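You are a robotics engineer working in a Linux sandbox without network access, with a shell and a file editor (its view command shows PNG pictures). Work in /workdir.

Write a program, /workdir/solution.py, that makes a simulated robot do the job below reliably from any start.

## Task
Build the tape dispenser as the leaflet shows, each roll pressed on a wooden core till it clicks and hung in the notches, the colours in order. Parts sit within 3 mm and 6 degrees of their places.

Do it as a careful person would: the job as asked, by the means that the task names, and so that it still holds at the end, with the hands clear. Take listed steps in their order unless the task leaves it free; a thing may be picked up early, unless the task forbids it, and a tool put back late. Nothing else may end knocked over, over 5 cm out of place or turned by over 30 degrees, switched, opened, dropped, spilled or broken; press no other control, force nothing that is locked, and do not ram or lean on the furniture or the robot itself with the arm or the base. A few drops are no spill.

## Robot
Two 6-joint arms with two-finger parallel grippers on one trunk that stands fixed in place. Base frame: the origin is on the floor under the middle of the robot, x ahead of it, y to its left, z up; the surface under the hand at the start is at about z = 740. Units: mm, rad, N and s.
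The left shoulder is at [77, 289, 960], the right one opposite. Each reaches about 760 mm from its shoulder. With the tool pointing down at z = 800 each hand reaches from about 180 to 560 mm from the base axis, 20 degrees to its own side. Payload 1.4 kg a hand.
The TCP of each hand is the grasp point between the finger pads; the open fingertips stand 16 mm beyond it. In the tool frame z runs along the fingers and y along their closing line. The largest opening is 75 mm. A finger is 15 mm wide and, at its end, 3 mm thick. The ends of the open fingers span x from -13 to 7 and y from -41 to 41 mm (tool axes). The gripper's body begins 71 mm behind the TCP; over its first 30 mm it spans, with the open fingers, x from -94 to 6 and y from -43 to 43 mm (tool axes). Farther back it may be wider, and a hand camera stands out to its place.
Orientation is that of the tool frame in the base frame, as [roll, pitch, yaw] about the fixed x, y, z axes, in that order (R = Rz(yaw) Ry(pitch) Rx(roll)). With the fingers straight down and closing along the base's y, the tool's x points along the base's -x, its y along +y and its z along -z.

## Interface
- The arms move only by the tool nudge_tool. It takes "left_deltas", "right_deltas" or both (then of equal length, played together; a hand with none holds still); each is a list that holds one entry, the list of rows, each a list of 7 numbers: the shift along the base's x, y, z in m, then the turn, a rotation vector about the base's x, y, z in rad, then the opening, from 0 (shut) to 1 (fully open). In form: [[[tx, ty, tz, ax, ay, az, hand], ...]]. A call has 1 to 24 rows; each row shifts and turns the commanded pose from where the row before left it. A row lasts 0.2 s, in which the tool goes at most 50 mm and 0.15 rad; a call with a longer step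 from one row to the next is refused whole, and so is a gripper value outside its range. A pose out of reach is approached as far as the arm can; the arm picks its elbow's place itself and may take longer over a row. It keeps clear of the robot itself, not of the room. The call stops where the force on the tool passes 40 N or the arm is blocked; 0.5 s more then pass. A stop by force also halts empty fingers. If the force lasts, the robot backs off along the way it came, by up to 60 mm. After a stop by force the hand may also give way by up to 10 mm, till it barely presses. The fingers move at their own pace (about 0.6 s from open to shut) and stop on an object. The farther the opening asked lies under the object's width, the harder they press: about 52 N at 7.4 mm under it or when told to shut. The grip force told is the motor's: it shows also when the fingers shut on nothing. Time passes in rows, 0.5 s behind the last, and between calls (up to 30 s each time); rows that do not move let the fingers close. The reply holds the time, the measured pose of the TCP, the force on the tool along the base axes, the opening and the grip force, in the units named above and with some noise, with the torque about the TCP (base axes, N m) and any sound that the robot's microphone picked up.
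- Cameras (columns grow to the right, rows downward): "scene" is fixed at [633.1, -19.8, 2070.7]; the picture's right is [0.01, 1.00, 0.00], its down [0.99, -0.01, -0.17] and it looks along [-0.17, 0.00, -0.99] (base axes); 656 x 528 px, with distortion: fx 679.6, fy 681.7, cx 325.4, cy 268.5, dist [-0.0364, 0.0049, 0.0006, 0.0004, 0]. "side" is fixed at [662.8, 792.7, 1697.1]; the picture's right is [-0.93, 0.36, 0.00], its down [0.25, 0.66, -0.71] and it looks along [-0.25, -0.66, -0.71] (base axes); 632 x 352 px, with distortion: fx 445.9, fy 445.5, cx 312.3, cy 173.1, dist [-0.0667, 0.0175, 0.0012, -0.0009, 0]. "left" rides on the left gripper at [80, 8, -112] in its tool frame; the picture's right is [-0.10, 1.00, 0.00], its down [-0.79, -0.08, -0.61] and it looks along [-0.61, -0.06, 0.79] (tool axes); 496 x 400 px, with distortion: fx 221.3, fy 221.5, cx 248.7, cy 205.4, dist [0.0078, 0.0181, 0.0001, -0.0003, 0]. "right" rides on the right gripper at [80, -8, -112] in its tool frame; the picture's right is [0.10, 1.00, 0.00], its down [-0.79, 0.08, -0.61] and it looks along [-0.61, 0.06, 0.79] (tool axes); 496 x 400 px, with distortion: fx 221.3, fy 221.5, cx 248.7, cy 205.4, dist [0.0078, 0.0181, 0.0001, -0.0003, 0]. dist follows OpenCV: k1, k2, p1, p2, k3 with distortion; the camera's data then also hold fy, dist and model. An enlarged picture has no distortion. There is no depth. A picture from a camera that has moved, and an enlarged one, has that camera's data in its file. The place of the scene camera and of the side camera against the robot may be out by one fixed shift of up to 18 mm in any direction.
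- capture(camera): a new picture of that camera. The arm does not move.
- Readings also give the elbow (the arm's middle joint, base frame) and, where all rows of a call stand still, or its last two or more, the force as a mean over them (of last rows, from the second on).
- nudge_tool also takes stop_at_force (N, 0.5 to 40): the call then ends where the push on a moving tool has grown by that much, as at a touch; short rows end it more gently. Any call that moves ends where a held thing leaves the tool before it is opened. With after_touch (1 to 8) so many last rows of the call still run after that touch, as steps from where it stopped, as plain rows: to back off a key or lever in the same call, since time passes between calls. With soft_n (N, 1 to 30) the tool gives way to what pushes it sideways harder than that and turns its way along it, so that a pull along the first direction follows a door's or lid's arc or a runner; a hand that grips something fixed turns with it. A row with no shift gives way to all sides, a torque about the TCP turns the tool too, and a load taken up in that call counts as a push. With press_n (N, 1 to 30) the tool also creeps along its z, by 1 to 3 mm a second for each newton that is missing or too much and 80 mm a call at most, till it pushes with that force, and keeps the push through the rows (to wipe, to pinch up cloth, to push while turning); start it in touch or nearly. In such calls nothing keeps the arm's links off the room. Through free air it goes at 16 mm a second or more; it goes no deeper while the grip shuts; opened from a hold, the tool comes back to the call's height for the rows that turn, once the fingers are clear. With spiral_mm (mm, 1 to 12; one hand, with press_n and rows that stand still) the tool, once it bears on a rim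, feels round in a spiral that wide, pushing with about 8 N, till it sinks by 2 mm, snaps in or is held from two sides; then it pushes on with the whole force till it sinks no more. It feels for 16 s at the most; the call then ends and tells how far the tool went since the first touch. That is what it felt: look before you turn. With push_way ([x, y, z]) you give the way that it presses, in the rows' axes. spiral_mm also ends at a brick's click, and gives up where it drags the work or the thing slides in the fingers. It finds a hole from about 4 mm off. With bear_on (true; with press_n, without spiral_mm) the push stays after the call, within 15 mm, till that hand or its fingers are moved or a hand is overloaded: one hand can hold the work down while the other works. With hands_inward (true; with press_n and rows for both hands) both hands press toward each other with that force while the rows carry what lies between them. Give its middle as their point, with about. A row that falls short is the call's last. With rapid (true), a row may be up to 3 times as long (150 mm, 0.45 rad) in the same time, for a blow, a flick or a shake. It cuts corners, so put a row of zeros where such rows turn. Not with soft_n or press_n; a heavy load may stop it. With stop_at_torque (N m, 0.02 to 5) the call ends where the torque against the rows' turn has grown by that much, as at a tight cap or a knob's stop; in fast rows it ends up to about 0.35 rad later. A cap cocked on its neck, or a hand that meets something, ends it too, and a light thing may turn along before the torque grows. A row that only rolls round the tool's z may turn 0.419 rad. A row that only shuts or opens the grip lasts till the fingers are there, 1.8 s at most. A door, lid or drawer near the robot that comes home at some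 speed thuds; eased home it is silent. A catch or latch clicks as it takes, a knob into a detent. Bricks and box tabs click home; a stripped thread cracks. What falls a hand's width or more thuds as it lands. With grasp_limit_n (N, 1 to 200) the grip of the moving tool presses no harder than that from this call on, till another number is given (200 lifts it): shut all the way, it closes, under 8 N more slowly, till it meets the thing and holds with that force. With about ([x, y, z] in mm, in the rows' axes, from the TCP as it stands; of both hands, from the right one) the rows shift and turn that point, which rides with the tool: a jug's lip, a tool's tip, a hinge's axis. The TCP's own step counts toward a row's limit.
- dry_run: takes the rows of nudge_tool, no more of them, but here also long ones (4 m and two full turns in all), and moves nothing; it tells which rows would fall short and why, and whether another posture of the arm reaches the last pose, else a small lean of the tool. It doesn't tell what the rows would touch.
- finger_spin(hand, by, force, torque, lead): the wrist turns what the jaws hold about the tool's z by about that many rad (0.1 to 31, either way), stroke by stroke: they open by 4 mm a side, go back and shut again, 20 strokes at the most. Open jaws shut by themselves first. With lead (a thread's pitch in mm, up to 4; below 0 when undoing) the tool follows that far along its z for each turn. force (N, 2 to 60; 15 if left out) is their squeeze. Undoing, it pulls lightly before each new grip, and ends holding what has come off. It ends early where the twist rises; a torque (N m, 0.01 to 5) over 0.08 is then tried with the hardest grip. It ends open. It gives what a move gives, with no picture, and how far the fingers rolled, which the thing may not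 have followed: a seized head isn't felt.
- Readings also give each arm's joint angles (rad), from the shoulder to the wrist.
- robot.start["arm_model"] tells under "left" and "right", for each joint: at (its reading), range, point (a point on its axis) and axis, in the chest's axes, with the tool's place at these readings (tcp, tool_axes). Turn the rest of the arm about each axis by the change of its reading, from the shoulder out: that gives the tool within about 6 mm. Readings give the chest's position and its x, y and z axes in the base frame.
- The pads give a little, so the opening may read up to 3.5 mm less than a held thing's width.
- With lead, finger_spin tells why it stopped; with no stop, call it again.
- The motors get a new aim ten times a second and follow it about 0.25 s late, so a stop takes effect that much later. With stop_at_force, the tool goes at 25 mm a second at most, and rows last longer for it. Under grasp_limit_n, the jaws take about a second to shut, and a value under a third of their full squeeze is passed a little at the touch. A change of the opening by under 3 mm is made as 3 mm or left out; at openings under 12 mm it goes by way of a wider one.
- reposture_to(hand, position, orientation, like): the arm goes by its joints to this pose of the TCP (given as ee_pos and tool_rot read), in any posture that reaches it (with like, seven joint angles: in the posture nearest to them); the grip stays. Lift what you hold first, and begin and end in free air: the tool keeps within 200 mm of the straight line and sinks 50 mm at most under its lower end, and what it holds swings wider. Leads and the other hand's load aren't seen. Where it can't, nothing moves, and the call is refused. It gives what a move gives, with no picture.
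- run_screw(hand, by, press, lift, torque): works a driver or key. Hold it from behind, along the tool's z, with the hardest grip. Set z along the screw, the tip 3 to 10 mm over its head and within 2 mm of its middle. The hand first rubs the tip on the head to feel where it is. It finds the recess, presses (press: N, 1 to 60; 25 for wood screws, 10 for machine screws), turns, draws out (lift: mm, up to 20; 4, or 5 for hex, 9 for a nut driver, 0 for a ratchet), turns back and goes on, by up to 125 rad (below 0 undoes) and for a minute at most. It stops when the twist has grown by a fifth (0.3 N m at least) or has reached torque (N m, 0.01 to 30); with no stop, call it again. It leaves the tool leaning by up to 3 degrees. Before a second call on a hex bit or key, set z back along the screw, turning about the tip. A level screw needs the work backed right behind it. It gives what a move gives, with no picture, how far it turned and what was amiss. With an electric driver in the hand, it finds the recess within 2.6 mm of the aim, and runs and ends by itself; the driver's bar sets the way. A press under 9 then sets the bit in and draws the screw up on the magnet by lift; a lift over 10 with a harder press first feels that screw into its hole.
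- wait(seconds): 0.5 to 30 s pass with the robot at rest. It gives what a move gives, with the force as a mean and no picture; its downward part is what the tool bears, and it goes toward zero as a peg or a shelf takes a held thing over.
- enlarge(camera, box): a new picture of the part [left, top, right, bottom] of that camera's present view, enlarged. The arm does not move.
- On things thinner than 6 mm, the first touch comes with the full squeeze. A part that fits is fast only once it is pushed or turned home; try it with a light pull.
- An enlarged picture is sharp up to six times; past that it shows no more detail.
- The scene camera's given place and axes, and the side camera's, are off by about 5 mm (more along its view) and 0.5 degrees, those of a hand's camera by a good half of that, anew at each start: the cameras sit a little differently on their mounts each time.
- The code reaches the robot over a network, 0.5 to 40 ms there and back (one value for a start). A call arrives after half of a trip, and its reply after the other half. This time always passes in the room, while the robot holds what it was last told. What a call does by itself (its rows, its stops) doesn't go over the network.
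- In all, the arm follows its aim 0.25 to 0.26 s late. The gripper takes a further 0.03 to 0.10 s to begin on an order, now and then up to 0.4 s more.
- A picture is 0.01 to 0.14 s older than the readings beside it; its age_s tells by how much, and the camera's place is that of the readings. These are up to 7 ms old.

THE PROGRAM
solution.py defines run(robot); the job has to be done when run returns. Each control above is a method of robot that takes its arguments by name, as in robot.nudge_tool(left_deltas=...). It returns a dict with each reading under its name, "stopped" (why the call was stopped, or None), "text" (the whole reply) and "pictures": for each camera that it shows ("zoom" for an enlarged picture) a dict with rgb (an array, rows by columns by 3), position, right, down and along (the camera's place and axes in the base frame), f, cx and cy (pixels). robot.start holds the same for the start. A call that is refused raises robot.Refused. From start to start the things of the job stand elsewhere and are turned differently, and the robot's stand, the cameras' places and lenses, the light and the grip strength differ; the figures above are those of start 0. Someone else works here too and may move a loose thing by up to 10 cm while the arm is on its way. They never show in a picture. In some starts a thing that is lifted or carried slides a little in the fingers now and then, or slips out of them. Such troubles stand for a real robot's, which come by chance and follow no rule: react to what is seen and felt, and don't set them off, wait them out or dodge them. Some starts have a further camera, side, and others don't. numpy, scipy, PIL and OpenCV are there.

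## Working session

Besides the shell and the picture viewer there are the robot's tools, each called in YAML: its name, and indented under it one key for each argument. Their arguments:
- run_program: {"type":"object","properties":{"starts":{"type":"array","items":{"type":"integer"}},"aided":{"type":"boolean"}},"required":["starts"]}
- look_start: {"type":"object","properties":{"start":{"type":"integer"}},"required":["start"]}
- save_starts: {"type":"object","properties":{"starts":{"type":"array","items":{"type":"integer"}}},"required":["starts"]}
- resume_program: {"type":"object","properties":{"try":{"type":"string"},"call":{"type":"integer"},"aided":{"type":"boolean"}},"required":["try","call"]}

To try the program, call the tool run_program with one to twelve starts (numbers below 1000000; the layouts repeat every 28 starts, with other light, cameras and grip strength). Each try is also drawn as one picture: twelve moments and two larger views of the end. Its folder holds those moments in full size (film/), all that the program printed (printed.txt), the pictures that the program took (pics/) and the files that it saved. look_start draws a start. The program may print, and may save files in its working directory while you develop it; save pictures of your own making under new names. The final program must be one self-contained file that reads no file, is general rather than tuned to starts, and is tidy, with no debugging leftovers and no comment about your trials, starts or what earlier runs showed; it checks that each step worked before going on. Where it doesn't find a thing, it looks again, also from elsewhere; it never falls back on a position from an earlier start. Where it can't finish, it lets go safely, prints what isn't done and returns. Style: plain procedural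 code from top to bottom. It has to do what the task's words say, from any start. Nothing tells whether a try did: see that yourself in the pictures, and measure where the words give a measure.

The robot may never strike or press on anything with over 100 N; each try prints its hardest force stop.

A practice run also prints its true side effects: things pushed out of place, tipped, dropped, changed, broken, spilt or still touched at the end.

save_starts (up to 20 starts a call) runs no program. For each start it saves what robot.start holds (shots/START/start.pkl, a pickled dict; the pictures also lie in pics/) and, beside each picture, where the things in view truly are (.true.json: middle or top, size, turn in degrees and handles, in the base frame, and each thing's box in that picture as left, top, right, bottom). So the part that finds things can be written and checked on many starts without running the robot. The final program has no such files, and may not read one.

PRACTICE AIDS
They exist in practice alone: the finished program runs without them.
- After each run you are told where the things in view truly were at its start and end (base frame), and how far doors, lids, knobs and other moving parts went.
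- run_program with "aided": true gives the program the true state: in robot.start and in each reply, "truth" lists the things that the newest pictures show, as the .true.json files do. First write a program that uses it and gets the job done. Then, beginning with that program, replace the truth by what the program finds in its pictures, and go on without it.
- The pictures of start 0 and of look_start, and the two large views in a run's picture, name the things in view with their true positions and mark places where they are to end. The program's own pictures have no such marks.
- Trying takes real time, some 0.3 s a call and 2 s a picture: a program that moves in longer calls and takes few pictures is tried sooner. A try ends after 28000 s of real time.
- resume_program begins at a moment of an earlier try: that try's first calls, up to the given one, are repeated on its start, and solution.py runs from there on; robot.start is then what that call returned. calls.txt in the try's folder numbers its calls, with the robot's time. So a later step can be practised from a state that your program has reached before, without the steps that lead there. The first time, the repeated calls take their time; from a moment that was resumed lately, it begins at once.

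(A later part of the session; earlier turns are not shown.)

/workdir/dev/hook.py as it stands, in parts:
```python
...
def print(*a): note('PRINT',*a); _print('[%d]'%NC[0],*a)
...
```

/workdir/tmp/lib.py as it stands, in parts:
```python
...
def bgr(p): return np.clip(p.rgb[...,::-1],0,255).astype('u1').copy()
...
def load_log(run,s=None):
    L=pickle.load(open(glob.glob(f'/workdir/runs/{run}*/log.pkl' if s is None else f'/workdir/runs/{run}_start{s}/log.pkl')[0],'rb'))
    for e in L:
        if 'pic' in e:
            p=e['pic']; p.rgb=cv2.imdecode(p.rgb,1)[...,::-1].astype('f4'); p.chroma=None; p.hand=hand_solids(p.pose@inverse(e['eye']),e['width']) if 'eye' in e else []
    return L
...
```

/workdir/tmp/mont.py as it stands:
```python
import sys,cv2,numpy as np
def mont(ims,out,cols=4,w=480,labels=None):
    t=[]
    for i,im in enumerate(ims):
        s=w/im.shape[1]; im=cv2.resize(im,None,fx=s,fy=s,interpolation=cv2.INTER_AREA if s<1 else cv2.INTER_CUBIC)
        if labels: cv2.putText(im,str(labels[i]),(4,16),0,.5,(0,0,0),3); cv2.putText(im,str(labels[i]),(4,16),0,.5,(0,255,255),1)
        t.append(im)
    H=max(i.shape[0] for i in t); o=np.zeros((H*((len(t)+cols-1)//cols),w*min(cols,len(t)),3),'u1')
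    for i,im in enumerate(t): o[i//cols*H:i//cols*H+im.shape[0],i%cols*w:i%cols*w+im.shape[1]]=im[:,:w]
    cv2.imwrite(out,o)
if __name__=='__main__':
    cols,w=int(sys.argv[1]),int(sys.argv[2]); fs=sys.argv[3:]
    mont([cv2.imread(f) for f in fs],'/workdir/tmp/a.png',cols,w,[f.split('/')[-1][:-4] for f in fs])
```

run_program:
  starts: [145,146,148,150,154,155,158,159,160,161,162,163]
  aided: true

```text
start 145: the program ran to its end; ended at 978 s after 547 calls; force stops 0; side effects: none; picture: runs/028_start145/film.png
truly, at the start (base frame, mm): dispenser base middle [497.0, -88.0, 748.0], turned -146.0 degrees; notched cheek middle [694.0, 107.0, 772.0], turned -135.0 degrees; notched cheek middle [669.0, 82.0, 772.0], turned -135.0 degrees; notched cheek middle [643.0, 57.0, 772.0], turned -135.0 degrees; notched cheek middle [618.0, 31.0, 772.0], turned -135.0 degrees; notched cheek middle [593.0, 6.0, 772.0], turned -135.0 degrees; combed rail middle [555.0, 124.0, 757.0], turned -135.0 degrees; wooden core middle [424.0, -214.0, 761.0], turned -135.0 degrees; wooden core middle [355.0, -307.0, 755.0], turned 157.0 degrees; wooden core middle [454.0, 65.0, 754.0], turned 180.0 degrees; wooden core middle [347.0, -95.0, 754.0], turned -152.0 degrees; red tape roll middle [458.0, -433.0, 747.0], turned -61.0 degrees; yellow tape roll middle [404.0, -16.0, 747.0], turned -170.0 degrees; green tape roll middle [209.0, -203.0, 747.0], turned -120.0 degrees; blue tape roll middle [296.0, -21.0, 747.0], turned -4.0 degrees; pink paper block middle [232.0, -404.0, 755.0], turned -136.0 degrees
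truly, at the end (base frame, mm): dispenser base middle [496.0, -88.0, 748.0], turned -146.0 degrees; notched cheek middle [545.0, -56.0, 774.0], turned -146.0 degrees; notched cheek middle [521.0, -72.0, 774.0], turned -146.0 degrees; notched cheek middle [496.0, -87.0, 774.0], turned -146.0 degrees; notched cheek middle [472.0, -103.0, 774.0], turned -146.0 degrees; notched cheek middle [448.0, -119.0, 774.0], turned -146.0 degrees; combed rail middle [478.0, -60.0, 786.0], turned -147.0 degrees; wooden core middle [539.0, -74.0, 786.0], turned -57.0 degrees; wooden core middle [490.0, -105.0, 786.0], turned -57.0 degrees; wooden core middle [466.0, -122.0, 786.0], turned -56.0 degrees; wooden core middle [514.0, -89.0, 786.0], turned 122.0 degrees; red tape roll middle [539.0, -74.0, 786.0], turned -57.0 degrees; yellow tape roll middle [514.0, -89.0, 786.0], turned -58.0 degrees; green tape roll middle [490.0, -105.0, 786.0], turned 123.0 degrees; blue tape roll middle [466.0, -122.0, 786.0], turned 124.0 degrees; green paper block middle [163.0, -451.0, 755.0], turned -136.0 degrees

start 146: the program ran to its end; ended at 182 s after 68 calls; force stops 0; side effects: disp base is still touched; picture: runs/028_start146/film.png
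truly, at the start (base frame, mm): dispenser base middle [505.0, -60.0, 748.0], turned -90.0 degrees; notched cheek middle [515.0, 217.0, 772.0], turned -90.0 degrees; notched cheek middle [515.0, 181.0, 772.0], turned -90.0 degrees; notched cheek middle [515.0, 145.0, 772.0], turned -90.0 degrees; notched cheek middle [515.0, 109.0, 772.0], turned -90.0 degrees; notched cheek middle [515.0, 73.0, 772.0], turned -90.0 degrees; combed rail middle [405.0, 130.0, 757.0], turned -90.0 degrees; wooden core middle [462.0, -167.0, 756.0], turned -24.0 degrees; wooden core middle [356.0, -1.0, 754.0], turned -81.0 degrees; wooden core middle [331.0, 91.0, 754.0], turned -62.0 degrees; wooden core middle [518.0, -371.0, 754.0], turned 131.0 degrees; red tape roll middle [408.0, -83.0, 747.0], turned 84.0 degrees; yellow tape roll middle [373.0, -194.0, 747.0], turned -19.0 degrees; green tape roll middle [676.0, -376.0, 747.0], turned -156.0 degrees; blue tape roll middle [358.0, -273.0, 747.0], turned -125.0 degrees; leaflet middle [690.0, -63.0, 873.0], turned -89.0 degrees
truly, at the end (base frame, mm): dispenser base middle [500.0, -63.0, 787.0], turned -90.0 degrees; notched cheek middle [515.0, 217.0, 772.0], turned -90.0 degrees; notched cheek middle [515.0, 181.0, 772.0], turned -90.0 degrees; notched cheek middle [515.0, 145.0, 772.0], turned -90.0 degrees; notched cheek middle [515.0, 109.0, 772.0], turned -90.0 degrees; notched cheek middle [515.0, 73.0, 772.0], turned -90.0 degrees; combed rail middle [405.0, 130.0, 757.0], turned -90.0 degrees; wooden core middle [462.0, -167.0, 756.0], turned -24.0 degrees; wooden core middle [356.0, -1.0, 754.0], turned -81.0 degrees; wooden core middle [331.0, 91.0, 754.0], turned -62.0 degrees; wooden core middle [518.0,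 -371.0, 754.0], turned 131.0 degrees; red tape roll middle [408.0, -83.0, 747.0], turned 84.0 degrees; yellow tape roll middle [373.0, -194.0, 747.0], turned -19.0 degrees; green tape roll middle [676.0, -376.0, 747.0], turned -156.0 degrees; blue tape roll middle [358.0, -273.0, 747.0], turned -125.0 degrees; leaflet middle [690.0, -63.0, 873.0], turned -89.0 degrees
[68] mishap: the base cannot be handed over
[68] mishap: the base cannot be handed over
[68] mishap: the base cannot be handed over
[68] mishap: the base cannot be handed over
[68] not done: gave up

start 148: the program ran to its end; ended at 624 s after 358 calls; force stops 0; side effects: disp core is still touched; picture: runs/028_start148/film.png
truly, at the start (base frame, mm): dispenser base middle [483.0, -88.0, 748.0], turned -135.0 degrees; notched cheek middle [694.0, 108.0, 772.0], turned -135.0 degrees; notched cheek middle [669.0, 82.0, 772.0], turned -135.0 degrees; notched cheek middle [643.0, 57.0, 772.0], turned -135.0 degrees; notched cheek middle [618.0, 31.0, 772.0], turned -135.0 degrees; notched cheek middle [593.0, 6.0, 772.0], turned -135.0 degrees; combed rail middle [555.0, 124.0, 757.0], turned -135.0 degrees; wooden core middle [340.0, -24.0, 754.0], turned -115.0 degrees; wooden core middle [386.0, 49.0, 754.0], turned -137.0 degrees; wooden core middle [287.0, -200.0, 756.0], turned 146.0 degrees; wooden core middle [467.0, 26.0, 754.0], turned 35.0 degrees; red tape roll middle [322.0, -359.0, 747.0], turned -178.0 degrees; yellow tape roll middle [438.0, 97.0, 747.0], turned 161.0 degrees; green tape roll middle [206.0, -249.0, 747.0], turned -131.0 degrees; blue tape roll middle [281.0, -65.0, 747.0], turned -112.0 degrees; leaflet middle [628.0, -194.0, 873.0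], turned -132.0 degrees
truly, at the end (base frame, mm): dispenser base middle [483.0, -88.0, 748.0], turned -135.0 degrees; notched cheek middle [524.0, -47.0, 774.0], turned -135.0 degrees; notched cheek middle [503.0, -67.0, 774.0], turned -135.0 degrees; notched cheek middle [483.0, -88.0, 774.0], turned -135.0 degrees; notched cheek middle [463.0, -108.0, 774.0], turned -135.0 degrees; notched cheek middle [442.0, -129.0, 774.0], turned -135.0 degrees; combed rail middle [460.0, -64.0, 786.0], turned -135.0 degrees; wooden core middle [522.0, -66.0, 786.0], turned 134.0 degrees; wooden core middle [374.0, -160.0, 768.0], turned -158.0 degrees; wooden core middle [287.0, -200.0, 756.0], turned 146.0 degrees; wooden core middle [467.0, 26.0, 754.0], turned 35.0 degrees; red tape roll middle [522.0, -66.0, 786.0], turned 134.0 degrees; yellow tape roll middle [438.0, 97.0, 747.0], turned 161.0 degrees; green tape roll middle [206.0, -249.0, 747.0], turned -131.0 degrees; blue tape roll middle [281.0, -65.0, 747.0], turned -112.0 degrees; leaflet middle [628.0, -194.0, 873.0], turned -132.0 degrees
[351] mishap: the core does not sit in the jig
[358] on.py", line 1920, in stand_core
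    arm, goal = fetch(core, goals)
                ~~~~~^^^^^^^^^^^^^
  File "solution.py", line 1739, in fetch
    pick(plan[1], thing, *plan[2:])
    ~~~~^^^^^^^^^^^^^^^^^^^^^^^^^^^
  File "solution.py", line 2070, in f
    r=g(*a,**k)
  File "solution.py", line 1671, in pick
    close_on(arm, thing, grip)
    ~~~~~~~~^^^^^^^^^^^^^^^^^^
  File "solution.py", line 1638, in close_on
    check_grip(arm)
    ~~~~~~~~~~^^^^^
  File "solution.py", line 1617, in check_grip
    thing, arm.held, arm.held.lost = arm.held, None, True
                     ^^^^^^^^^^^^^
AttributeError: 'NoneType' object has no attribute 'lost' and no __dict__ for setting new attributes

start 150: the program ran to its end; ended at 590 s after 143 calls; force stops 0; side effects: none; picture: runs/028_start150/film.png
truly, at the start (base frame, mm): dispenser base middle [519.0, 19.0, 748.0], turned -95.0 degrees; notched cheek middle [515.0, 317.0, 772.0], turned -90.0 degrees; notched cheek middle [515.0, 281.0, 772.0], turned -90.0 degrees; notched cheek middle [515.0, 245.0, 772.0], turned -90.0 degrees; notched cheek middle [515.0, 209.0, 772.0], turned -90.0 degrees; notched cheek middle [515.0, 173.0, 772.0], turned -90.0 degrees; combed rail middle [405.0, 230.0, 757.0], turned -90.0 degrees; wooden core middle [550.0, -298.0, 754.0], turned 170.0 degrees; wooden core middle [411.0, 19.0, 754.0], turned 108.0 degrees; wooden core middle [559.0, -220.0, 754.0], turned 147.0 degrees; wooden core middle [398.0, 78.0, 754.0], turned 77.0 degrees; red tape roll middle [364.0, -83.0, 747.0], turned -88.0 degrees; yellow tape roll middle [335.0, 14.0, 747.0], turned -82.0 degrees; green tape roll middle [650.0, -234.0, 747.0], turned -29.0 degrees; blue tape roll middle [420.0, -211.0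, 747.0], turned -56.0 degrees; front cover middle [397.0, -454.0, 755.0], turned -89.0 degrees
truly, at the end (base frame, mm): dispenser base middle [519.0, 19.0, 748.0], turned -95.0 degrees; notched cheek middle [515.0, 317.0, 772.0], turned -90.0 degrees; notched cheek middle [515.0, 281.0, 772.0], turned -90.0 degrees; notched cheek middle [515.0, 245.0, 772.0], turned -90.0 degrees; notched cheek middle [515.0, 209.0, 772.0], turned -90.0 degrees; notched cheek middle [515.0, 173.0, 772.0], turned -90.0 degrees; combed rail middle [405.0, 230.0, 757.0], turned -90.0 degrees; wooden core middle [550.0, -298.0, 754.0], turned 170.0 degrees; wooden core middle [411.0, 19.0, 754.0], turned 108.0 degrees; wooden core middle [559.0, -220.0, 754.0], turned 147.0 degrees; wooden core middle [398.0, 78.0, 754.0], turned 77.0 degrees; red tape roll middle [364.0, -83.0, 747.0], turned -88.0 degrees; yellow tape roll middle [335.0, 14.0, 747.0], turned -82.0 degrees; green tape roll middle [650.0, -234.0, 747.0], turned -29.0 degrees; blue tape roll middle [420.0, -211.0, 747.0], turned -56.0 degrees; leaflet middle [691.0, 40.0, 873.0], turned -90.0 degrees
[143] not done: not found: core, core

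start 154: the program ran to its end; ended at 1085 s after 595 calls; force stops 0; side effects: none; picture: runs/028_start154/film.png
truly, at the start (base frame, mm): dispenser base middle [469.0, -54.0, 748.0], turned -7.0 degrees; notched cheek middle [694.0, 107.0, 772.0], turned -135.0 degrees; notched cheek middle [669.0, 82.0, 772.0], turned -135.0 degrees; notched cheek middle [643.0, 57.0, 772.0], turned -135.0 degrees; notched cheek middle [618.0, 31.0, 772.0], turned -135.0 degrees; notched cheek middle [593.0, 6.0, 772.0], turned -135.0 degrees; combed rail middle [555.0, 124.0, 757.0], turned -135.0 degrees; wooden core middle [272.0, -75.0, 754.0], turned 31.0 degrees; wooden core middle [318.0, -16.0, 754.0], turned 30.0 degrees; wooden core middle [435.0, -374.0, 754.0], turned 12.0 degrees; wooden core middle [355.0, -303.0, 756.0], turned 153.0 degrees; red tape roll middle [282.0, -342.0, 747.0], turned 128.0 degrees; yellow tape roll middle [407.0, 86.0, 747.0], turned -33.0 degrees; green tape roll middle [201.0, -206.0, 747.0], turned -118.0 degrees; blue tape roll middle [265.0, -159.0, 747.0], turned -128.0 degrees; leaflet middle [623.0, -203.0, 873.0], turned -134.0 degrees
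truly, at the end (base frame, mm): dispenser base middle [461.0, -59.0, 748.0], turned -135.0 degrees; notched cheek middle [502.0, -19.0, 774.0], turned -135.0 degrees; notched cheek middle [482.0, -39.0, 774.0], turned -135.0 degrees; notched cheek middle [461.0, -60.0, 774.0], turned -135.0 degrees; notched cheek middle [441.0, -80.0, 774.0], turned -135.0 degrees; notched cheek middle [421.0, -101.0, 774.0], turned -135.0 degrees; combed rail middle [438.0, -36.0, 786.0], turned -135.0 degrees; wooden core middle [480.0, -58.0, 786.0], turned 136.0 degrees; wooden core middle [500.0, -38.0, 786.0], turned 135.0 degrees; wooden core middle [440.0, -100.0, 786.0], turned 135.0 degrees; wooden core middle [460.0, -79.0, 786.0], turned -44.0 degrees; red tape roll middle [500.0, -38.0, 786.0], turned -45.0 degrees; yellow tape roll middle [480.0, -58.0, 786.0], turned -44.0 degrees; green tape roll middle [460.0, -79.0, 786.0], turned 136.0 degrees; blue tape roll middle [440.0, -100.0, 786.0], turned 135.0 degrees; leaflet middle [142.0, -693.0, 873.0], turned -135.0 degrees
[256] mishap: the core is not where it was

start 155: the program ran to its end; ended at 1040 s after 591 calls; force stops 0; side effects: none; picture: runs/028_start155/film.png
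truly, at the start (base frame, mm): dispenser base middle [422.0, 71.0, 748.0], turned 173.0 degrees; notched cheek middle [694.0, 178.0, 772.0], turned -135.0 degrees; notched cheek middle [669.0, 153.0, 772.0], turned -135.0 degrees; notched cheek middle [643.0, 127.0, 772.0], turned -135.0 degrees; notched cheek middle [618.0, 102.0, 772.0], turned -135.0 degrees; notched cheek middle [593.0, 76.0, 772.0], turned -135.0 degrees; combed rail middle [555.0, 194.0, 757.0], turned -135.0 degrees; wooden core middle [526.0, -23.0, 754.0], turned -158.0 degrees; wooden core middle [368.0, -243.0, 756.0], turned -164.0 degrees; wooden core middle [287.0, -130.0, 756.0], turned -47.0 degrees; wooden core middle [470.0, -85.0, 754.0], turned -131.0 degrees; red tape roll middle [247.0, -203.0, 747.0], turned -5.0 degrees; yellow tape roll middle [289.0, 10.0, 747.0], turned -149.0 degrees; green tape roll middle [402.0, -342.0, 747.0], turned 36.0 degrees; blue tape roll middle [210.0, -91.0, 747.0], turned -121.0 degrees; pink paper block middle [232.0, -333.0, 755.0], turned -136.0 degrees
truly, at the end (base frame, mm): dispenser base middle [422.0, 71.0, 748.0], turned 173.0 degrees; notched cheek middle [479.0, 63.0, 774.0], turned 172.0 degrees; notched cheek middle [451.0, 68.0, 774.0], turned 172.0 degrees; notched cheek middle [422.0, 72.0, 774.0], turned 173.0 degrees; notched cheek middle [393.0, 75.0, 774.0], turned 173.0 degrees; notched cheek middle [365.0, 78.0, 774.0], turned 173.0 degrees; combed rail middle [426.0, 104.0, 786.0], turned 173.0 degrees; wooden core middle [406.0, 62.0, 786.0], turned -98.0 degrees; wooden core middle [435.0, 58.0, 786.0], turned -98.0 degrees; wooden core middle [378.0, 65.0, 786.0], turned 85.0 degrees; wooden core middle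 [464.0, 53.0, 786.0], turned 80.0 degrees; red tape roll middle [464.0, 53.0, 786.0], turned 80.0 degrees; yellow tape roll middle [435.0, 58.0, 786.0], turned -98.0 degrees; green tape roll middle [406.0, 62.0, 786.0], turned -97.0 degrees; blue tape roll middle [378.0, 65.0, 786.0], turned -95.0 degrees; leaflet middle [142.0, -623.0, 873.0], turned -135.0 degrees
[250] mishap: the fingers do not get round the core

start 158: the program ran to its end; ended at 1028 s after 582 calls; force stops 1, the hardest at 40 N; side effects: none; picture: runs/028_start158/film.png
truly, at the start (base frame, mm): dispenser base middle [492.0, -28.0, 748.0], turned -128.0 degrees; notched cheek middle [694.0, 178.0, 772.0], turned -135.0 degrees; notched cheek middle [669.0, 153.0, 772.0], turned -135.0 degrees; notched cheek middle [643.0, 128.0, 772.0], turned -135.0 degrees; notched cheek middle [618.0, 102.0, 772.0], turned -135.0 degrees; notched cheek middle [593.0, 77.0, 772.0], turned -135.0 degrees; combed rail middle [555.0, 195.0, 757.0], turned -135.0 degrees; wooden core middle [343.0, 71.0, 754.0], turned -65.0 degrees; wooden core middle [311.0, -286.0, 754.0], turned -37.0 degrees; wooden core middle [468.0, 217.0, 754.0], turned -41.0 degrees; wooden core middle [248.0, -207.0, 754.0], turned 44.0 degrees; red tape roll middle [361.0, -326.0, 747.0], turned 55.0 degrees; yellow tape roll middle [279.0, -7.0, 747.0], turned -44.0 degrees; green tape roll middle [383.0, 7.0, 747.0], turned 38.0 degrees; blue tape roll middle [442.0, 75.0, 747.0], turned 56.0 degrees; pink paper block middle [232.0, -333.0, 755.0], turned -136.0 degrees
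truly, at the end (base frame, mm): dispenser base middle [490.0, -27.0, 748.0], turned -129.0 degrees; notched cheek middle [526.0, 18.0, 774.0], turned -128.0 degrees; notched cheek middle [508.0, -4.0, 774.0], turned -128.0 degrees; notched cheek middle [490.0, -26.0, 774.0], turned -129.0 degrees; notched cheek middle [472.0, -49.0, 774.0], turned -128.0 degrees; notched cheek middle [454.0, -71.0, 774.0], turned -129.0 degrees; combed rail middle [464.0, -6.0, 786.0], turned -129.0 degrees; wooden core middle [490.0, -45.0, 786.0], turned 142.0 degrees; wooden core middle [527.0, -1.0, 786.0], turned 141.0 degrees; wooden core middle [472.0, -68.0, 786.0], turned 142.0 degrees; wooden core middle [509.0, -23.0, 786.0], turned -40.0 degrees; red tape roll middle [527.0, -1.0, 786.0], turned -39.0 degrees; yellow tape roll middle [509.0, -23.0, 786.0], turned 140.0 degrees; green tape roll middle [490.0, -45.0, 786.0], turned -38.0 degrees; blue tape roll middle [472.0, -68.0, 786.0], turned -38.0 degrees; leaflet middle [142.0, -623.0, 873.0], turned -135.0 degrees

start 159: the program ran to its end; ended at 18 s after 7 calls; force stops 0; side effects: none; picture: runs/028_start159/film.png
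truly, at the start (base frame, mm): dispenser base middle [480.0, -57.0, 748.0], turned 122.0 degrees; notched cheek middle [694.0, 107.0, 772.0], turned -135.0 degrees; notched cheek middle [669.0, 82.0, 772.0], turned -135.0 degrees; notched cheek middle [643.0, 57.0, 772.0], turned -135.0 degrees; notched cheek middle [618.0, 31.0, 772.0], turned -135.0 degrees; notched cheek middle [593.0, 6.0, 772.0], turned -135.0 degrees; combed rail middle [555.0, 124.0, 757.0], turned -135.0 degrees; wooden core middle [346.0, 0.0, 754.0], turned -116.0 degrees; wooden core middle [313.0, -322.0, 754.0], turned -122.0 degrees; wooden core middle [414.0, -157.0, 756.0], turned 93.0 degrees; wooden core middle [319.0, -217.0, 761.0], turned -135.0 degrees; red tape roll middle [446.0, -397.0, 747.0], turned -70.0 degrees; yellow tape roll middle [324.0, -108.0, 747.0], turned -117.0 degrees; green tape roll middle [200.0, -239.0, 747.0], turned -135.0 degrees; blue tape roll middle [246.0, -143.0, 747.0], turned -135.0 degrees; pink paper block middle [232.0, -404.0, 755.0], turned -136.0 degrees
truly, at the end (base frame, mm): dispenser base middle [480.0, -57.0, 748.0], turned 122.0 degrees; notched cheek middle [694.0, 107.0, 772.0], turned -135.0 degrees; notched cheek middle [669.0, 82.0, 772.0], turned -135.0 degrees; notched cheek middle [643.0, 57.0, 772.0], turned -135.0 degrees; notched cheek middle [618.0, 31.0, 772.0], turned -135.0 degrees; notched cheek middle [593.0, 6.0, 772.0], turned -135.0 degrees; combed rail middle [555.0, 124.0, 757.0], turned -135.0 degrees; wooden core middle [346.0, 0.0, 754.0], turned -116.0 degrees; wooden core middle [313.0, -322.0, 754.0], turned -122.0 degrees; wooden core middle [414.0, -157.0, 756.0], turned 93.0 degrees; wooden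 core middle [319.0, -217.0, 761.0], turned -135.0 degrees; red tape roll middle [446.0, -397.0, 747.0], turned -70.0 degrees; yellow tape roll middle [324.0, -108.0, 747.0], turned -117.0 degrees; green tape roll middle [200.0, -239.0, 747.0], turned -135.0 degrees; blue tape roll middle [246.0, -143.0, 747.0], turned -135.0 degrees; green paper block middle [163.0, -451.0, 755.0], turned -136.0 degrees
[7] not done: the cutting mat is not in view

start 160: the program ran to its end; ended at 1003 s after 590 calls; force stops 0; side effects: none; picture: runs/028_start160/film.png
truly, at the start (base frame, mm): dispenser base middle [457.0, -109.0, 748.0], turned -134.0 degrees; notched cheek middle [659.0, 72.0, 772.0], turned -135.0 degrees; notched cheek middle [634.0, 47.0, 772.0], turned -135.0 degrees; notched cheek middle [608.0, 21.0, 772.0], turned -135.0 degrees; notched cheek middle [583.0, -4.0, 772.0], turned -135.0 degrees; notched cheek middle [557.0, -30.0, 772.0], turned -135.0 degrees; combed rail middle [520.0, 88.0, 757.0], turned -135.0 degrees; wooden core middle [237.0, -161.0, 754.0], turned 78.0 degrees; wooden core middle [334.0, -303.0, 761.0], turned -135.0 degrees; wooden core middle [327.0, -147.0, 754.0], turned -143.0 degrees; wooden core middle [284.0, -252.0, 761.0], turned -135.0 degrees; red tape roll middle [298.0, -396.0, 747.0], turned 84.0 degrees; yellow tape roll middle [291.0, -73.0, 747.0], turned -86.0 degrees; green tape roll middle [192.0, -248.0, 747.0], turned -105.0 degrees; blue tape roll middle [393.0, -29.0, 747.0], turned 115.0 degrees; leaflet middle [587.0, -248.0, 873.0], turned -135.0 degrees
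truly, at the end (base frame, mm): dispenser base middle [453.0, -104.0, 748.0], turned -134.0 degrees; notched cheek middle [493.0, -62.0, 774.0], turned -134.0 degrees; notched cheek middle [473.0, -83.0, 774.0], turned -134.0 degrees; notched cheek middle [453.0, -104.0, 774.0], turned -134.0 degrees; notched cheek middle [433.0, -124.0, 774.0], turned -134.0 degrees; notched cheek middle [413.0, -145.0, 774.0], turned -134.0 degrees; combed rail middle [429.0, -81.0, 786.0], turned -134.0 degrees; wooden core middle [451.0, -123.0, 786.0], turned -44.0 degrees; wooden core middle [492.0, -81.0, 786.0], turned 137.0 degrees; wooden core middle [431.0, -143.0, 786.0], turned -44.0 degrees; wooden core middle [471.0, -101.0, 786.0], turned 136.0 degrees; red tape roll middle [492.0, -81.0, 786.0], turned -43.0 degrees; yellow tape roll middle [471.0, -101.0, 786.0], turned 136.0 degrees; green tape roll middle [451.0, -123.0, 786.0], turned 136.0 degrees; blue tape roll middle [431.0, -143.0, 786.0], turned -44.0 degrees; green paper block middle [128.0, -486.0, 755.0], turned -136.0 degrees
[289] mishap: the red roll is not where it was

start 161: the program ran to its end; ended at 1070 s after 653 calls; force stops 0; side effects: none; picture: runs/028_start161/film.png
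truly, at the start (base frame, mm): dispenser base middle [506.0, 61.0, 748.0], turned -92.0 degrees; notched cheek middle [515.0, 317.0, 772.0], turned -90.0 degrees; notched cheek middle [515.0, 281.0, 772.0], turned -90.0 degrees; notched cheek middle [515.0, 245.0, 772.0], turned -90.0 degrees; notched cheek middle [515.0, 209.0, 772.0], turned -90.0 degrees; notched cheek middle [515.0, 173.0, 772.0], turned -90.0 degrees; combed rail middle [405.0, 230.0, 757.0], turned -90.0 degrees; wooden core middle [385.0, -103.0, 754.0], turned -17.0 degrees; wooden core middle [444.0, -112.0, 756.0], turned -138.0 degrees; wooden core middle [612.0, -285.0, 754.0], turned -66.0 degrees; wooden core middle [479.0, -178.0, 761.0], turned -90.0 degrees; red tape roll middle [540.0, -273.0, 747.0], turned 65.0 degrees; yellow tape roll middle [387.0, 95.0, 747.0], turned -107.0 degrees; green tape roll middle [352.0, -245.0, 747.0], turned -99.0 degrees; blue tape roll middle [352.0, 18.0, 747.0], turned 102.0 degrees; pink paper block middle [550.0, -372.0, 755.0], turned -91.0 degrees
truly, at the end (base frame, mm): dispenser base middle [506.0, 61.0, 748.0], turned -92.0 degrees; notched cheek middle [508.0, 119.0, 775.0], turned -92.0 degrees; notched cheek middle [507.0, 90.0, 775.0], turned -92.0 degrees; notched cheek middle [505.0, 61.0, 774.0], turned -92.0 degrees; notched cheek middle [504.0, 32.0, 774.0], turned -92.0 degrees; notched cheek middle [503.0, 4.0, 775.0], turned -92.0 degrees; combed rail middle [473.0, 62.0, 786.0], turned -92.0 degrees; wooden core middle [518.0, 75.0, 786.0], turned -2.0 degrees; wooden core middle [517.0, 46.0, 786.0], turned 178.0 degrees; wooden core middle [515.0, 18.0, 786.0], turned 178.0 degrees; wooden core middle [520.0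, 104.0, 786.0], turned -2.0 degrees; red tape roll middle [520.0, 104.0, 786.0], turned 178.0 degrees; yellow tape roll middle [518.0, 75.0, 786.0], turned -2.0 degrees; green tape roll middle [517.0, 46.0, 786.0], turned 178.0 degrees; blue tape roll middle [515.0, 18.0, 786.0], turned -2.0 degrees; orange paper block middle [385.0, -535.0, 755.0], turned -91.0 degrees

start 162: the program ran to its end; ended at 789 s after 443 calls; force stops 0; side effects: none; picture: runs/028_start162/film.png
truly, at the start (base frame, mm): dispenser base middle [495.0, -49.0, 748.0], turned 129.0 degrees; notched cheek middle [694.0, 108.0, 772.0], turned -135.0 degrees; notched cheek middle [669.0, 82.0, 772.0], turned -135.0 degrees; notched cheek middle [643.0, 57.0, 772.0], turned -135.0 degrees; notched cheek middle [618.0, 31.0, 772.0], turned -135.0 degrees; notched cheek middle [593.0, 6.0, 772.0], turned -135.0 degrees; combed rail middle [555.0, 124.0, 757.0], turned -135.0 degrees; wooden core middle [424.0, -214.0, 761.0], turned -135.0 degrees; wooden core middle [370.0, -268.0, 761.0], turned -135.0 degrees; wooden core middle [344.0, 2.0, 754.0], turned -1.0 degrees; wooden core middle [340.0, -93.0, 754.0], turned -36.0 degrees; red tape roll middle [334.0, -364.0, 747.0], turned -12.0 degrees; yellow tape roll middle [513.0, 188.0, 747.0], turned 114.0 degrees; green tape roll middle [188.0, -218.0, 747.0], turned -157.0 degrees; blue tape roll middle [265.0, -72.0, 747.0], turned -142.0 degrees; pink paper block middle [232.0, -404.0, 755.0], turned -136.0 degrees
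truly, at the end (base frame, mm): dispenser base middle [472.0, -50.0, 748.0], turned -135.0 degrees; notched cheek middle [513.0, -10.0, 774.0], turned -136.0 degrees; notched cheek middle [492.0, -30.0, 774.0], turned -135.0 degrees; notched cheek middle [472.0, -50.0, 775.0], turned -136.0 degrees; notched cheek middle [451.0, -70.0, 774.0], turned -135.0 degrees; notched cheek middle [430.0, -91.0, 774.0], turned -136.0 degrees; combed rail middle [449.0, -27.0, 786.0], turned -136.0 degrees; wooden core middle [511.0, -28.0, 786.0], turned 133.0 degrees; wooden core middle [490.0, -49.0, 786.0], turned -46.0 degrees; wooden core middle [319.0, -217.0, 761.0], turned -31.0 degrees; wooden core middle [340.0, -93.0, 754.0], turned -36.0 degrees; red tape roll middle [511.0, -28.0, 786.0], turned -47.0 degrees; yellow tape roll middle [490.0, -49.0, 786.0], turned 134.0 degrees; green tape roll middle [188.0, -218.0, 747.0], turned -157.0 degrees; blue tape roll middle [265.0, -72.0, 747.0], turned -142.0 degrees; front cover middle [66.0, -355.0, 755.0], turned -134.0 degrees
[55] mishap: the base is not where it was
[407] mishap: the green roll is not where it was
[419] mishap: the green roll is not where it was
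[431] mishap: the green roll is not where it was
[443] mishap: the green roll is not where it was
[443] not done: gave up

start 163: the program ran to its end; ended at 975 s after 544 calls; force stops 0; side effects: none; picture: runs/028_start163/film.png
truly, at the start (base frame, mm): dispenser base middle [493.0, -97.0, 748.0], turned -126.0 degrees; notched cheek middle [694.0, 107.0, 772.0], turned -135.0 degrees; notched cheek middle [669.0, 82.0, 772.0], turned -135.0 degrees; notched cheek middle [643.0, 57.0, 772.0], turned -135.0 degrees; notched cheek middle [618.0, 31.0, 772.0], turned -135.0 degrees; notched cheek middle [593.0, 6.0, 772.0], turned -135.0 degrees; combed rail middle [555.0, 124.0, 757.0], turned -135.0 degrees; wooden core middle [370.0, -267.0, 761.0], turned -154.0 degrees; wooden core middle [279.0, -135.0, 754.0], turned -17.0 degrees; wooden core middle [373.0, -163.0, 761.0], turned -135.0 degrees; wooden core middle [417.0, 5.0, 754.0], turned -45.0 degrees; red tape roll middle [362.0, -386.0, 747.0], turned 31.0 degrees; yellow tape roll middle [445.0, 87.0, 747.0], turned -75.0 degrees; green tape roll middle [209.0, -228.0, 747.0], turned -127.0 degrees; blue tape roll middle [383.0, -46.0, 747.0], turned 144.0 degrees; leaflet middle [613.0, -224.0, 873.0], turned -135.0 degrees
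truly, at the end (base frame, mm): dispenser base middle [490.0, -93.0, 748.0], turned -127.0 degrees; notched cheek middle [524.0, -47.0, 775.0], turned -127.0 degrees; notched cheek middle [507.0, -70.0, 774.0], turned -127.0 degrees; notched cheek middle [490.0, -93.0, 774.0], turned -127.0 degrees; notched cheek middle [472.0, -116.0, 774.0], turned -127.0 degrees; notched cheek middle [455.0, -139.0, 774.0], turned -127.0 degrees; combed rail middle [464.0, -73.0, 786.0], turned -127.0 degrees; wooden core middle [509.0, -89.0, 786.0], turned 143.0 degrees; wooden core middle [490.0, -112.0, 786.0], turned 144.0 degrees; wooden core middle [526.0, -66.0, 786.0], turned 144.0 degrees; wooden core middle [473.0, -136.0, 786.0], turned -38.0 degrees; red tape roll middle [526.0, -66.0, 786.0], turned -36.0 degrees; yellow tape roll middle [509.0, -89.0, 786.0], turned 143.0 degrees; green tape roll middle [490.0, -112.0, 786.0], turned 144.0 degrees; blue tape roll middle [473.0, -136.0, 786.0], turned 142.0 degrees; green paper block middle [163.0, -451.0, 755.0], turned -136.0 degrees
```

```bash
cd /workdir; sed -n 18,60p runs/028_start146/debug.txt | cut -c1-160; echo; grep -n -B22 -A22 "mishap: the core does not" runs/028_start148/debug.txt | cut -c1-170
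```

```text
search   (call 56, t 138, real 162)
registered [141.2  188.95]
 -> None
place_base   (call 56, t 138, real 469)
  pick right base  (call 56, t 138, real 479)
    sight 59 right n=1518 jump [0.3 -0.2 0.5 | 0.2 0.1 -0.0] tcp [313.9 161.7  78.6] w 54.0
      fit base 0.84/624 [-0.2 -0.2 -0.0 | 0.0 0.0 0.0] +- [0.1 0.1 0.1] ERR [-0.13 -0.25 -0.07] tilt 0/0.1
    sight 61 right n=1240 jump [0.2 -0.2 -0.5 | -0.0 -0.0 0.0] tcp [314.2 164.3  59.2] w 54.0
      fit base 0.84/598 [0.0 0.0 -0.0 | 0.0 0.0 -0.0] +- [0.1 0.1 0.1] ERR [-0.09 -0.23 -0.09] tilt 0/0.1
      glide 50 q3 1.09 miss [2.9 -5.2 -11.4 | -1.6 -0.9 0.0]
    sight 68 right n=924 jump [0.5 -0.4 0.1 | -0.1 -0.0 0.1] tcp [317.7 159.1  65.2] w 46.4
      fit base 0.81/611 [-0.4 0.1 0.4 | -0.1 0.2 0.1] +- [0.1 0.1 0.2] ERR [ 1.04 -0.19  0.53] tilt 2/2.1
      fit base 0.81/611 [-0.4 0.1 0.4 | -0.1 0.2 0.1] +- [0.1 0.1 0.2] ERR [ 1.03 -0.19  0.54] tilt 2/2.1
      hold [-0.4 0.1 0.2 | -0.1 0.1 0.1] ERR [ 1.04 -0.19  0.53] tilt 2/2.1
   -> tilt 18 w 46.4 in-hand [-0.4 0.1 0.2 | -0.1 0.1 0.1]
  hand_over right  (call 68, t 182, real 501)
PRINT mishap: the base cannot be handed over
place_base   (call 68, t 182, real 501)
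  hand_over right  (call 68, t 182, real 504)
PRINT mishap: the base cannot be handed over
place_base   (call 68, t 182, real 504)
  hand_over right  (call 68, t 182, real 508)
PRINT mishap: the base cannot be handed over
place_base   (call 68, t 182, real 508)
  hand_over right  (call 68, t 182, real 510)
PRINT mishap: the base cannot be handed over
PRINT not done: gave up
END call 68 t 182 real 510 cpu 91

411-      fit core 0.59/110 [-0.0 0.0 -0.2 | -0.0 0.1 -0.0] +- [0.8 0.1 1.1] ERR [-0.11 -0.09  3.1 ] tilt 14/0.1
412-      fit core 0.70/107 [-2.9 0.0 -1.7 | 0.0 10.7 -0.0] +- [1.4 0.1 1.7] ERR [-0.09 -0.1   2.11] tilt 14/10.5
413-      hold [-0.5 -0.0 3.1 | -0.0 -14.8 -0.0] ERR [-0.11 -0.1   3.26] tilt 14/0.2
414-      fit jig 0.91/309 [-0.1 0.0 -0.0 | -0.0 -0.0 0.0] +- [0.1 0.1 0. ] 
415-    sight 345 right n=665 jump [-0.3 -0.1 -0.3 | -0.0 0.0 0.0] tcp [458.5 143.3  54. ] w 29.9
416-      fit core 0.65/110 [0.2 0.0 -0.2 | -0.0 0.0 0.0] +- [0.7 0.1 1.1] ERR [-0.52  0.17  2.27] tilt 14/0.2
417-      fit core 0.73/105 [-2.6 -0.0 -2.1 | 0.0 11.4 0.0] +- [1.3 0.1 1.6] ERR [-0.24  0.14  0.91] tilt 14/11.5
418-      hold [-0.5 0.0 3.1 | -0.0 -14.8 -0.0] ERR [-0.71  0.16  2.43] tilt 14/0.1
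419-      fit jig 0.89/264 [0.2 0.0 -0.0 | -0.0 -0.0 -0.1] +- [0.1 0.1 0. ] 
420-    sight 347 right n=671 jump [0.1 -0.2 -0.1 | -0.0 -0.0 -0.0] tcp [459.4 142.9  44.8] w 29.9
421-      fit core 0.65/110 [0.3 0.0 -0.2 | -0.0 0.0 -0.0] +- [0.8 0.1 1.1] ERR [-0.37 -0.24  2.39] tilt 14/0.2
422-      fit core 0.73/105 [-2.5 -0.0 -2.1 | 0.0 11.2 0.0] +- [1.3 0.1 1.6] ERR [-0.16 -0.27  1.06] tilt 14/11.4
423-      hold [-0.5 -0.0 3.1 | -0.0 -14.8 -0.0] ERR [-0.65 -0.25  2.61] tilt 14/0.2
424-      fit jig 0.88/260 [0.0 0.0 -0.0 | -0.0 -0.0 -0.0] +- [0.1 0.1 0. ] 
425-   -> [0.0 -0.2 8.4 | -0.1 -0.2 -0.1]
426-  bear_down right 3.0  (call 347, t 606, real 938)
427-   -> [0.1 -0.2 1.4 | -0.1 -0.1 -0.1] F [2. 1. 7.]
428-  let_go right jig  (call 348, t 609, real 941)
429-  confirm right core jig  (call 350, t 612, real 943)
430-    sight 351 right n=820 jump [-0.3 -0.1 0.0 | -0.0 0.1 0.1] tcp [459.5 142.9  86.2] w 40.7
431-      fit jig 0.90/301 [-0.1 0.0 -0.0 | -0.0 -0.0 0.0] +- [0.1 0.1 0. ] 
432-      fit core 0.71/128 [3.4 2.1 0.0 | -0.0 0.0 -0.0] +- [0.3 0.2 0.1] ERR [-3.42  0.49 -4.04] tilt 16/0.0
433:PRINT mishap: the core does not sit in the jig
434-press_roll yellow roll yellow  (call 351, t 612, real 944)
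435-stand_core yellow roll  (call 351, t 612, real 944)
436-  pick right core  (call 351, t 612, real 948)
437-    sight 354 right n=1429 jump [0.2 -0.3 -0.0 | -0.0 -0.0 0.0] tcp [452.  143.2  83. ] w 50.8
438-      fit core 0.69/126 [0.3 -0.0 0.0 | -0.0 0.0 -0.0] +- [0.3 0.3 0.1] ERR [-3.64  0.62 -4.04] tilt 16/0.0
439-    sight 356 right n=1314 jump [-0.1 0.2 0.0 | 0.0 0.0 -0.1] tcp [453.2 143.7  63.7] w 50.8
440-      fit core 0.65/125 [0.6 0.3 0.0 | -0.0 0.0 -0.0] +- [0.3 0.3 0.1] ERR [-4.27  0.57 -4.03] tilt 16/0.0
441-PRINT on.py", line 1920, in stand_core
442-    arm, goal = fetch(core, goals)
443-                ~~~~~^^^^^^^^^^^^^
444-  File "solution.py", line 1739, in fetch
445-    pick(plan[1], thing, *plan[2:])
446-    ~~~~^^^^^^^^^^^^^^^^^^^^^^^^^^^
447-  File "solution.py", line 2070, in f
448-    r=g(*a,**k)
449-  File "solution.py", line 1671, in pick
450-    close_on(arm, thing, grip)
451-    ~~~~~~~~^^^^^^^^^^^^^^^^^^
452-  File "solution.py", line 1638, in close_on
453-    check_grip(arm)
454-    ~~~~~~~~~~^^^^^
455-  File "solution.py", line 1617, in check_grip
```

```bash
cd /workdir && python - <<'E'
exec(open('/workdir/tmp/lib.py').read())
ims=[]
for s in (159,150):
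    L=load_log('028',s); e=[e for e in L if e['kind']=='scene'][0]; ims.append(bgr(e['pic'])); print(e['pic'].told[:3,3])
mont(ims,'tmp/a.png',2,640,[159,150])
E
```

```text
[  87.6 -646.3 1370.2]
[ 470.3 -738.8 1462.2]
```

View /workdir/tmp/a.png

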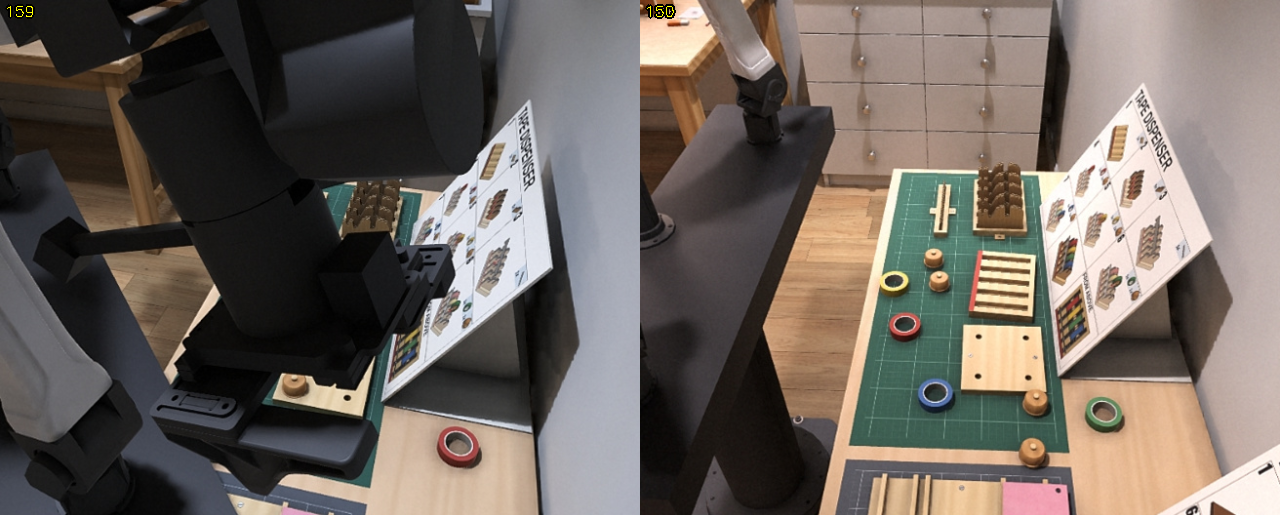

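```bash
cd /workdir && sed -n 392,411p runs/028_start148/debug.txt | cut -c1-170; python tmp/t_find2.py 028 150; grep -c sight runs/028_start150/debug.txt; sed -n 1,30p runs/028_start150/debug.txt | cut -c1-120
```

```text
  confirm left red roll base  (call 324, t 562, real 894)
    sight 325 left n=115 jump [0.1 0.2 0.8 | 0.1 -0.0 -0.0] tcp [280.1 176.6 143. ] w 28.1
      fit base 0.65/143 [0.1 -0.5 -0.0 | 0.0 0.0 -0.2] +- [0.2 0.6 0.1] ERR [ 0.15 -0.32 -0.21] tilt 0/0.1
      fit red roll 0.69/78 [0.0 -1.1 -0.0 | -0.0 0.0 0.0] +- [0.5 0.3 0.1] ERR [ 0.92  0.38 -0.59] tilt 90/90.0
press_roll yellow roll yellow  (call 325, t 562, real 895)
stand_core yellow roll  (call 325, t 562, real 895)
  pick right core  (call 325, t 562, real 901)
    sight 331 right n=1559 jump [-0.1 0.1 -0.1 | 0.0 0.1 0.0] tcp [298.8   5.1  77.2] w 50.6
      fit core 0.80/123 [-0.2 -0.1 0.0 | -0.0 -0.0 0.0] +- [0.2 0.2 0.1] ERR [ 0.08  0.02 -0.4 ] tilt 0/0.0
    sight 333 right n=1442 jump [-0.0 0.0 -0.3 | -0.0 -0.0 -0.1] tcp [301.5   3.3  57.8] w 50.6
      fit core 0.78/125 [-0.2 -0.1 -0.0 | -0.0 -0.0 -0.0] +- [0.2 0.2 0.1] ERR [ 0.23  0.11 -0.4 ] tilt 0/0.0
      glide 50 q3 1.08 miss [2.9 0.8 -5.9 | 0.0 -0.7 -0.2]
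    sight 341 right n=1404 jump [0.6 -0.1 -0.0 | 0.0 -0.1 0.0] tcp [304.4   3.4  69.4] w 29.9
      fit core 0.62/103 [-1.1 -0.0 -0.3 | 0.0 -0.1 0.0] +- [0.7 0.1 1.1] ERR [0.75 0.11 0.16] tilt 1/0.6
      fit core 0.70/110 [0.9 0.0 3.4 | -0.0 -14.4 -0.0] +- [1.5 0.1 1.8] ERR [-0.29  0.14  3.  ] tilt 1/13.8
      hold [-0.5 0.0 3.1 | -0.0 -14.8 -0.0] ERR [-0.29  0.14  3.  ] tilt 1/13.8
   -> tilt 9 w 29.9 in-hand [-0.5 0.0 3.1 | -0.0 -14.8 -0.0]
  line_up right  (call 341, t 598, real 928)
    sight 343 right n=862 jump [-0.1 0.2 0.7 | 0.0 0.0 0.0] tcp [458.6 144.   86.2] w 29.9
      fit core 0.59/110 [-0.0 0.0 -0.2 | -0.0 0.1 -0.0] +- [0.8 0.1 1.1] ERR [-0.11 -0.09  3.1 ] tilt 14/0.1
150 23 9+60s 0.6 0.8 1.3 1.2 0.8 0.6 0.4 | min acc 0.77/0.96 rej [] MISSING ['core', 'core'] []
36
find_everything   (call 0, t 0, real 0)
    sight 14 left n=1293 jump [-2.9 1.2 12.6 | -2.3 0.6 1.9] tcp [122.5  23.3 157.9] w 75.0
    sight 17 left n=1439 jump [-0.7 0.1 -1.0 | -0.2 0.1 -0.3] tcp [377.4 133.7 147.2] w 75.0
    sight 20 left n=650 jump [0.2 0.9 -4.4 | -0.6 -0.5 -0.0] tcp [ 39.7   6.7 135.9] w 75.0
    sight 23 left n=1536 jump [0.2 -2.3 -1.7 | -0.4 0.5 -0.0] tcp [435.8  79.1 152.9] w 75.0
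    sight 26 left n=1197 jump [1.5 -0.3 -1.7 | -0.2 -0.2 -0.1] tcp [145.3  88.9 146.1] w 75.0
    sight 28 left n=749 jump [-0.2 0.9 -0.9 | 0.1 -0.0 0.0] tcp [ 24.1 100.9 151. ] w 75.0
    sight 30 left n=1310 jump [0.0 -0.6 -0.2 | -0.1 -0.0 0.0] tcp [117.7  74.8 138.2] w 75.0
    sight 32 left n=777 jump [-0.8 0.2 -1.4 | -0.1 0.2 -0.0] tcp [392.9  84.1 129.3] w 75.0
    sight 37 right n=1021 jump [-5.4 -0.1 7.4 | 3.0 1.2 -1.5] tcp [502.2 -17.  128.6] w 75.0
    sight 39 right n=1429 jump [3.1 1.0 -2.3 | 0.2 -0.3 -0.1] tcp [376.9 110.9 137.7] w 75.0
    sight 42 right n=1020 jump [0.1 1.2 -0.8 | 0.1 -0.0 -0.1] tcp [563.9  98.1 153.1] w 75.0
    sight 44 right n=1088 jump [1.7 -2.9 -1.2 | 0.2 -0.1 0.0] tcp [263.8   1.9 122.2] w 75.0
    sight 47 right n=914 jump [0.5 -0.8 -0.5 | -0.1 -0.0 -0.0] tcp [548.5  -3.1 126.9] w 75.0
    sight 49 right n=1092 jump [-0.1 -0.0 0.1 | -0.0 0.1 -0.0] tcp [517.1  35.  137.3] w 75.0
    sight 51 right n=1568 jump [-0.3 1.0 -0.0 | 0.2 -0.0 0.1] tcp [516.3  94.8 159.7] w 75.0
    sight 53 right n=1500 jump [0.0 -0.4 -0.4 | -0.0 -0.1 -0.0] tcp [335.9 -17.3 127.1] w 75.0
search   (call 53, t 121, real 139)
    sight 56 right n=190 jump [0.3 0.1 0.1 | 0.0 -0.0 -0.0] tcp [597.4 256.7 150.6] w 75.0
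    sight 62 left n=275 jump [-0.1 -1.1 -0.6 | -0.1 -0.0 0.0] tcp [-55.  266.5 127. ] w 75.0
    sight 68 right n=194 jump [-0.3 0.0 -0.1 | -0.0 0.0 0.0] tcp [654.2 288.8 126.9] w 75.0
    sight 74 left n=355 jump [-0.5 -1.6 -0.9 | -0.2 -0.0 0.0] tcp [ 29.6 264.  108.5] w 75.0
    sight 80 right n=176 jump [-0.5 0.1 -0.2 | -0.0 0.1 0.0] tcp [690.8 240.5 102.4] w 75.0
    sight 86 left n=340 jump [0.3 -1.4 -0.8 | -0.2 -0.1 -0.0] tcp [ 46.  270.3 130. ] w 75.0
    sight 89 left n=229 jump [0.8 0.6 -0.0 | 0.1 -0.2 -0.0] tcp [  1.4 233.1 151.4] w 75.0
    sight 94 right n=765 jump [0.6 -1.2 -0.5 | -0.1 -0.0 0.0] tcp [658.8 227.2 101.6] w 75.0
    sight 99 left n=622 jump [0.2 0.5 0.1 | 0.1 -0.0 0.0] tcp [-46.4 108.9 148.2] w 75.0
    sight 103 right n=659 jump [0.2 0.4 0.0 | 0.0 -0.0 -0.1] tcp [718.1 142.5 156.1] w 75.0
    sight 106 right n=252 jump [-1.6 -0.3 -0.6 | -0.1 0.3 0.1] tcp [678.8 220.6  96.1] w 75.0
    sight 111 left n=175 jump [0.4 0.9 0.6 | 0.2 -0.1 -0.0] tcp [-24.7 248.3 111.8] w 75.0
```

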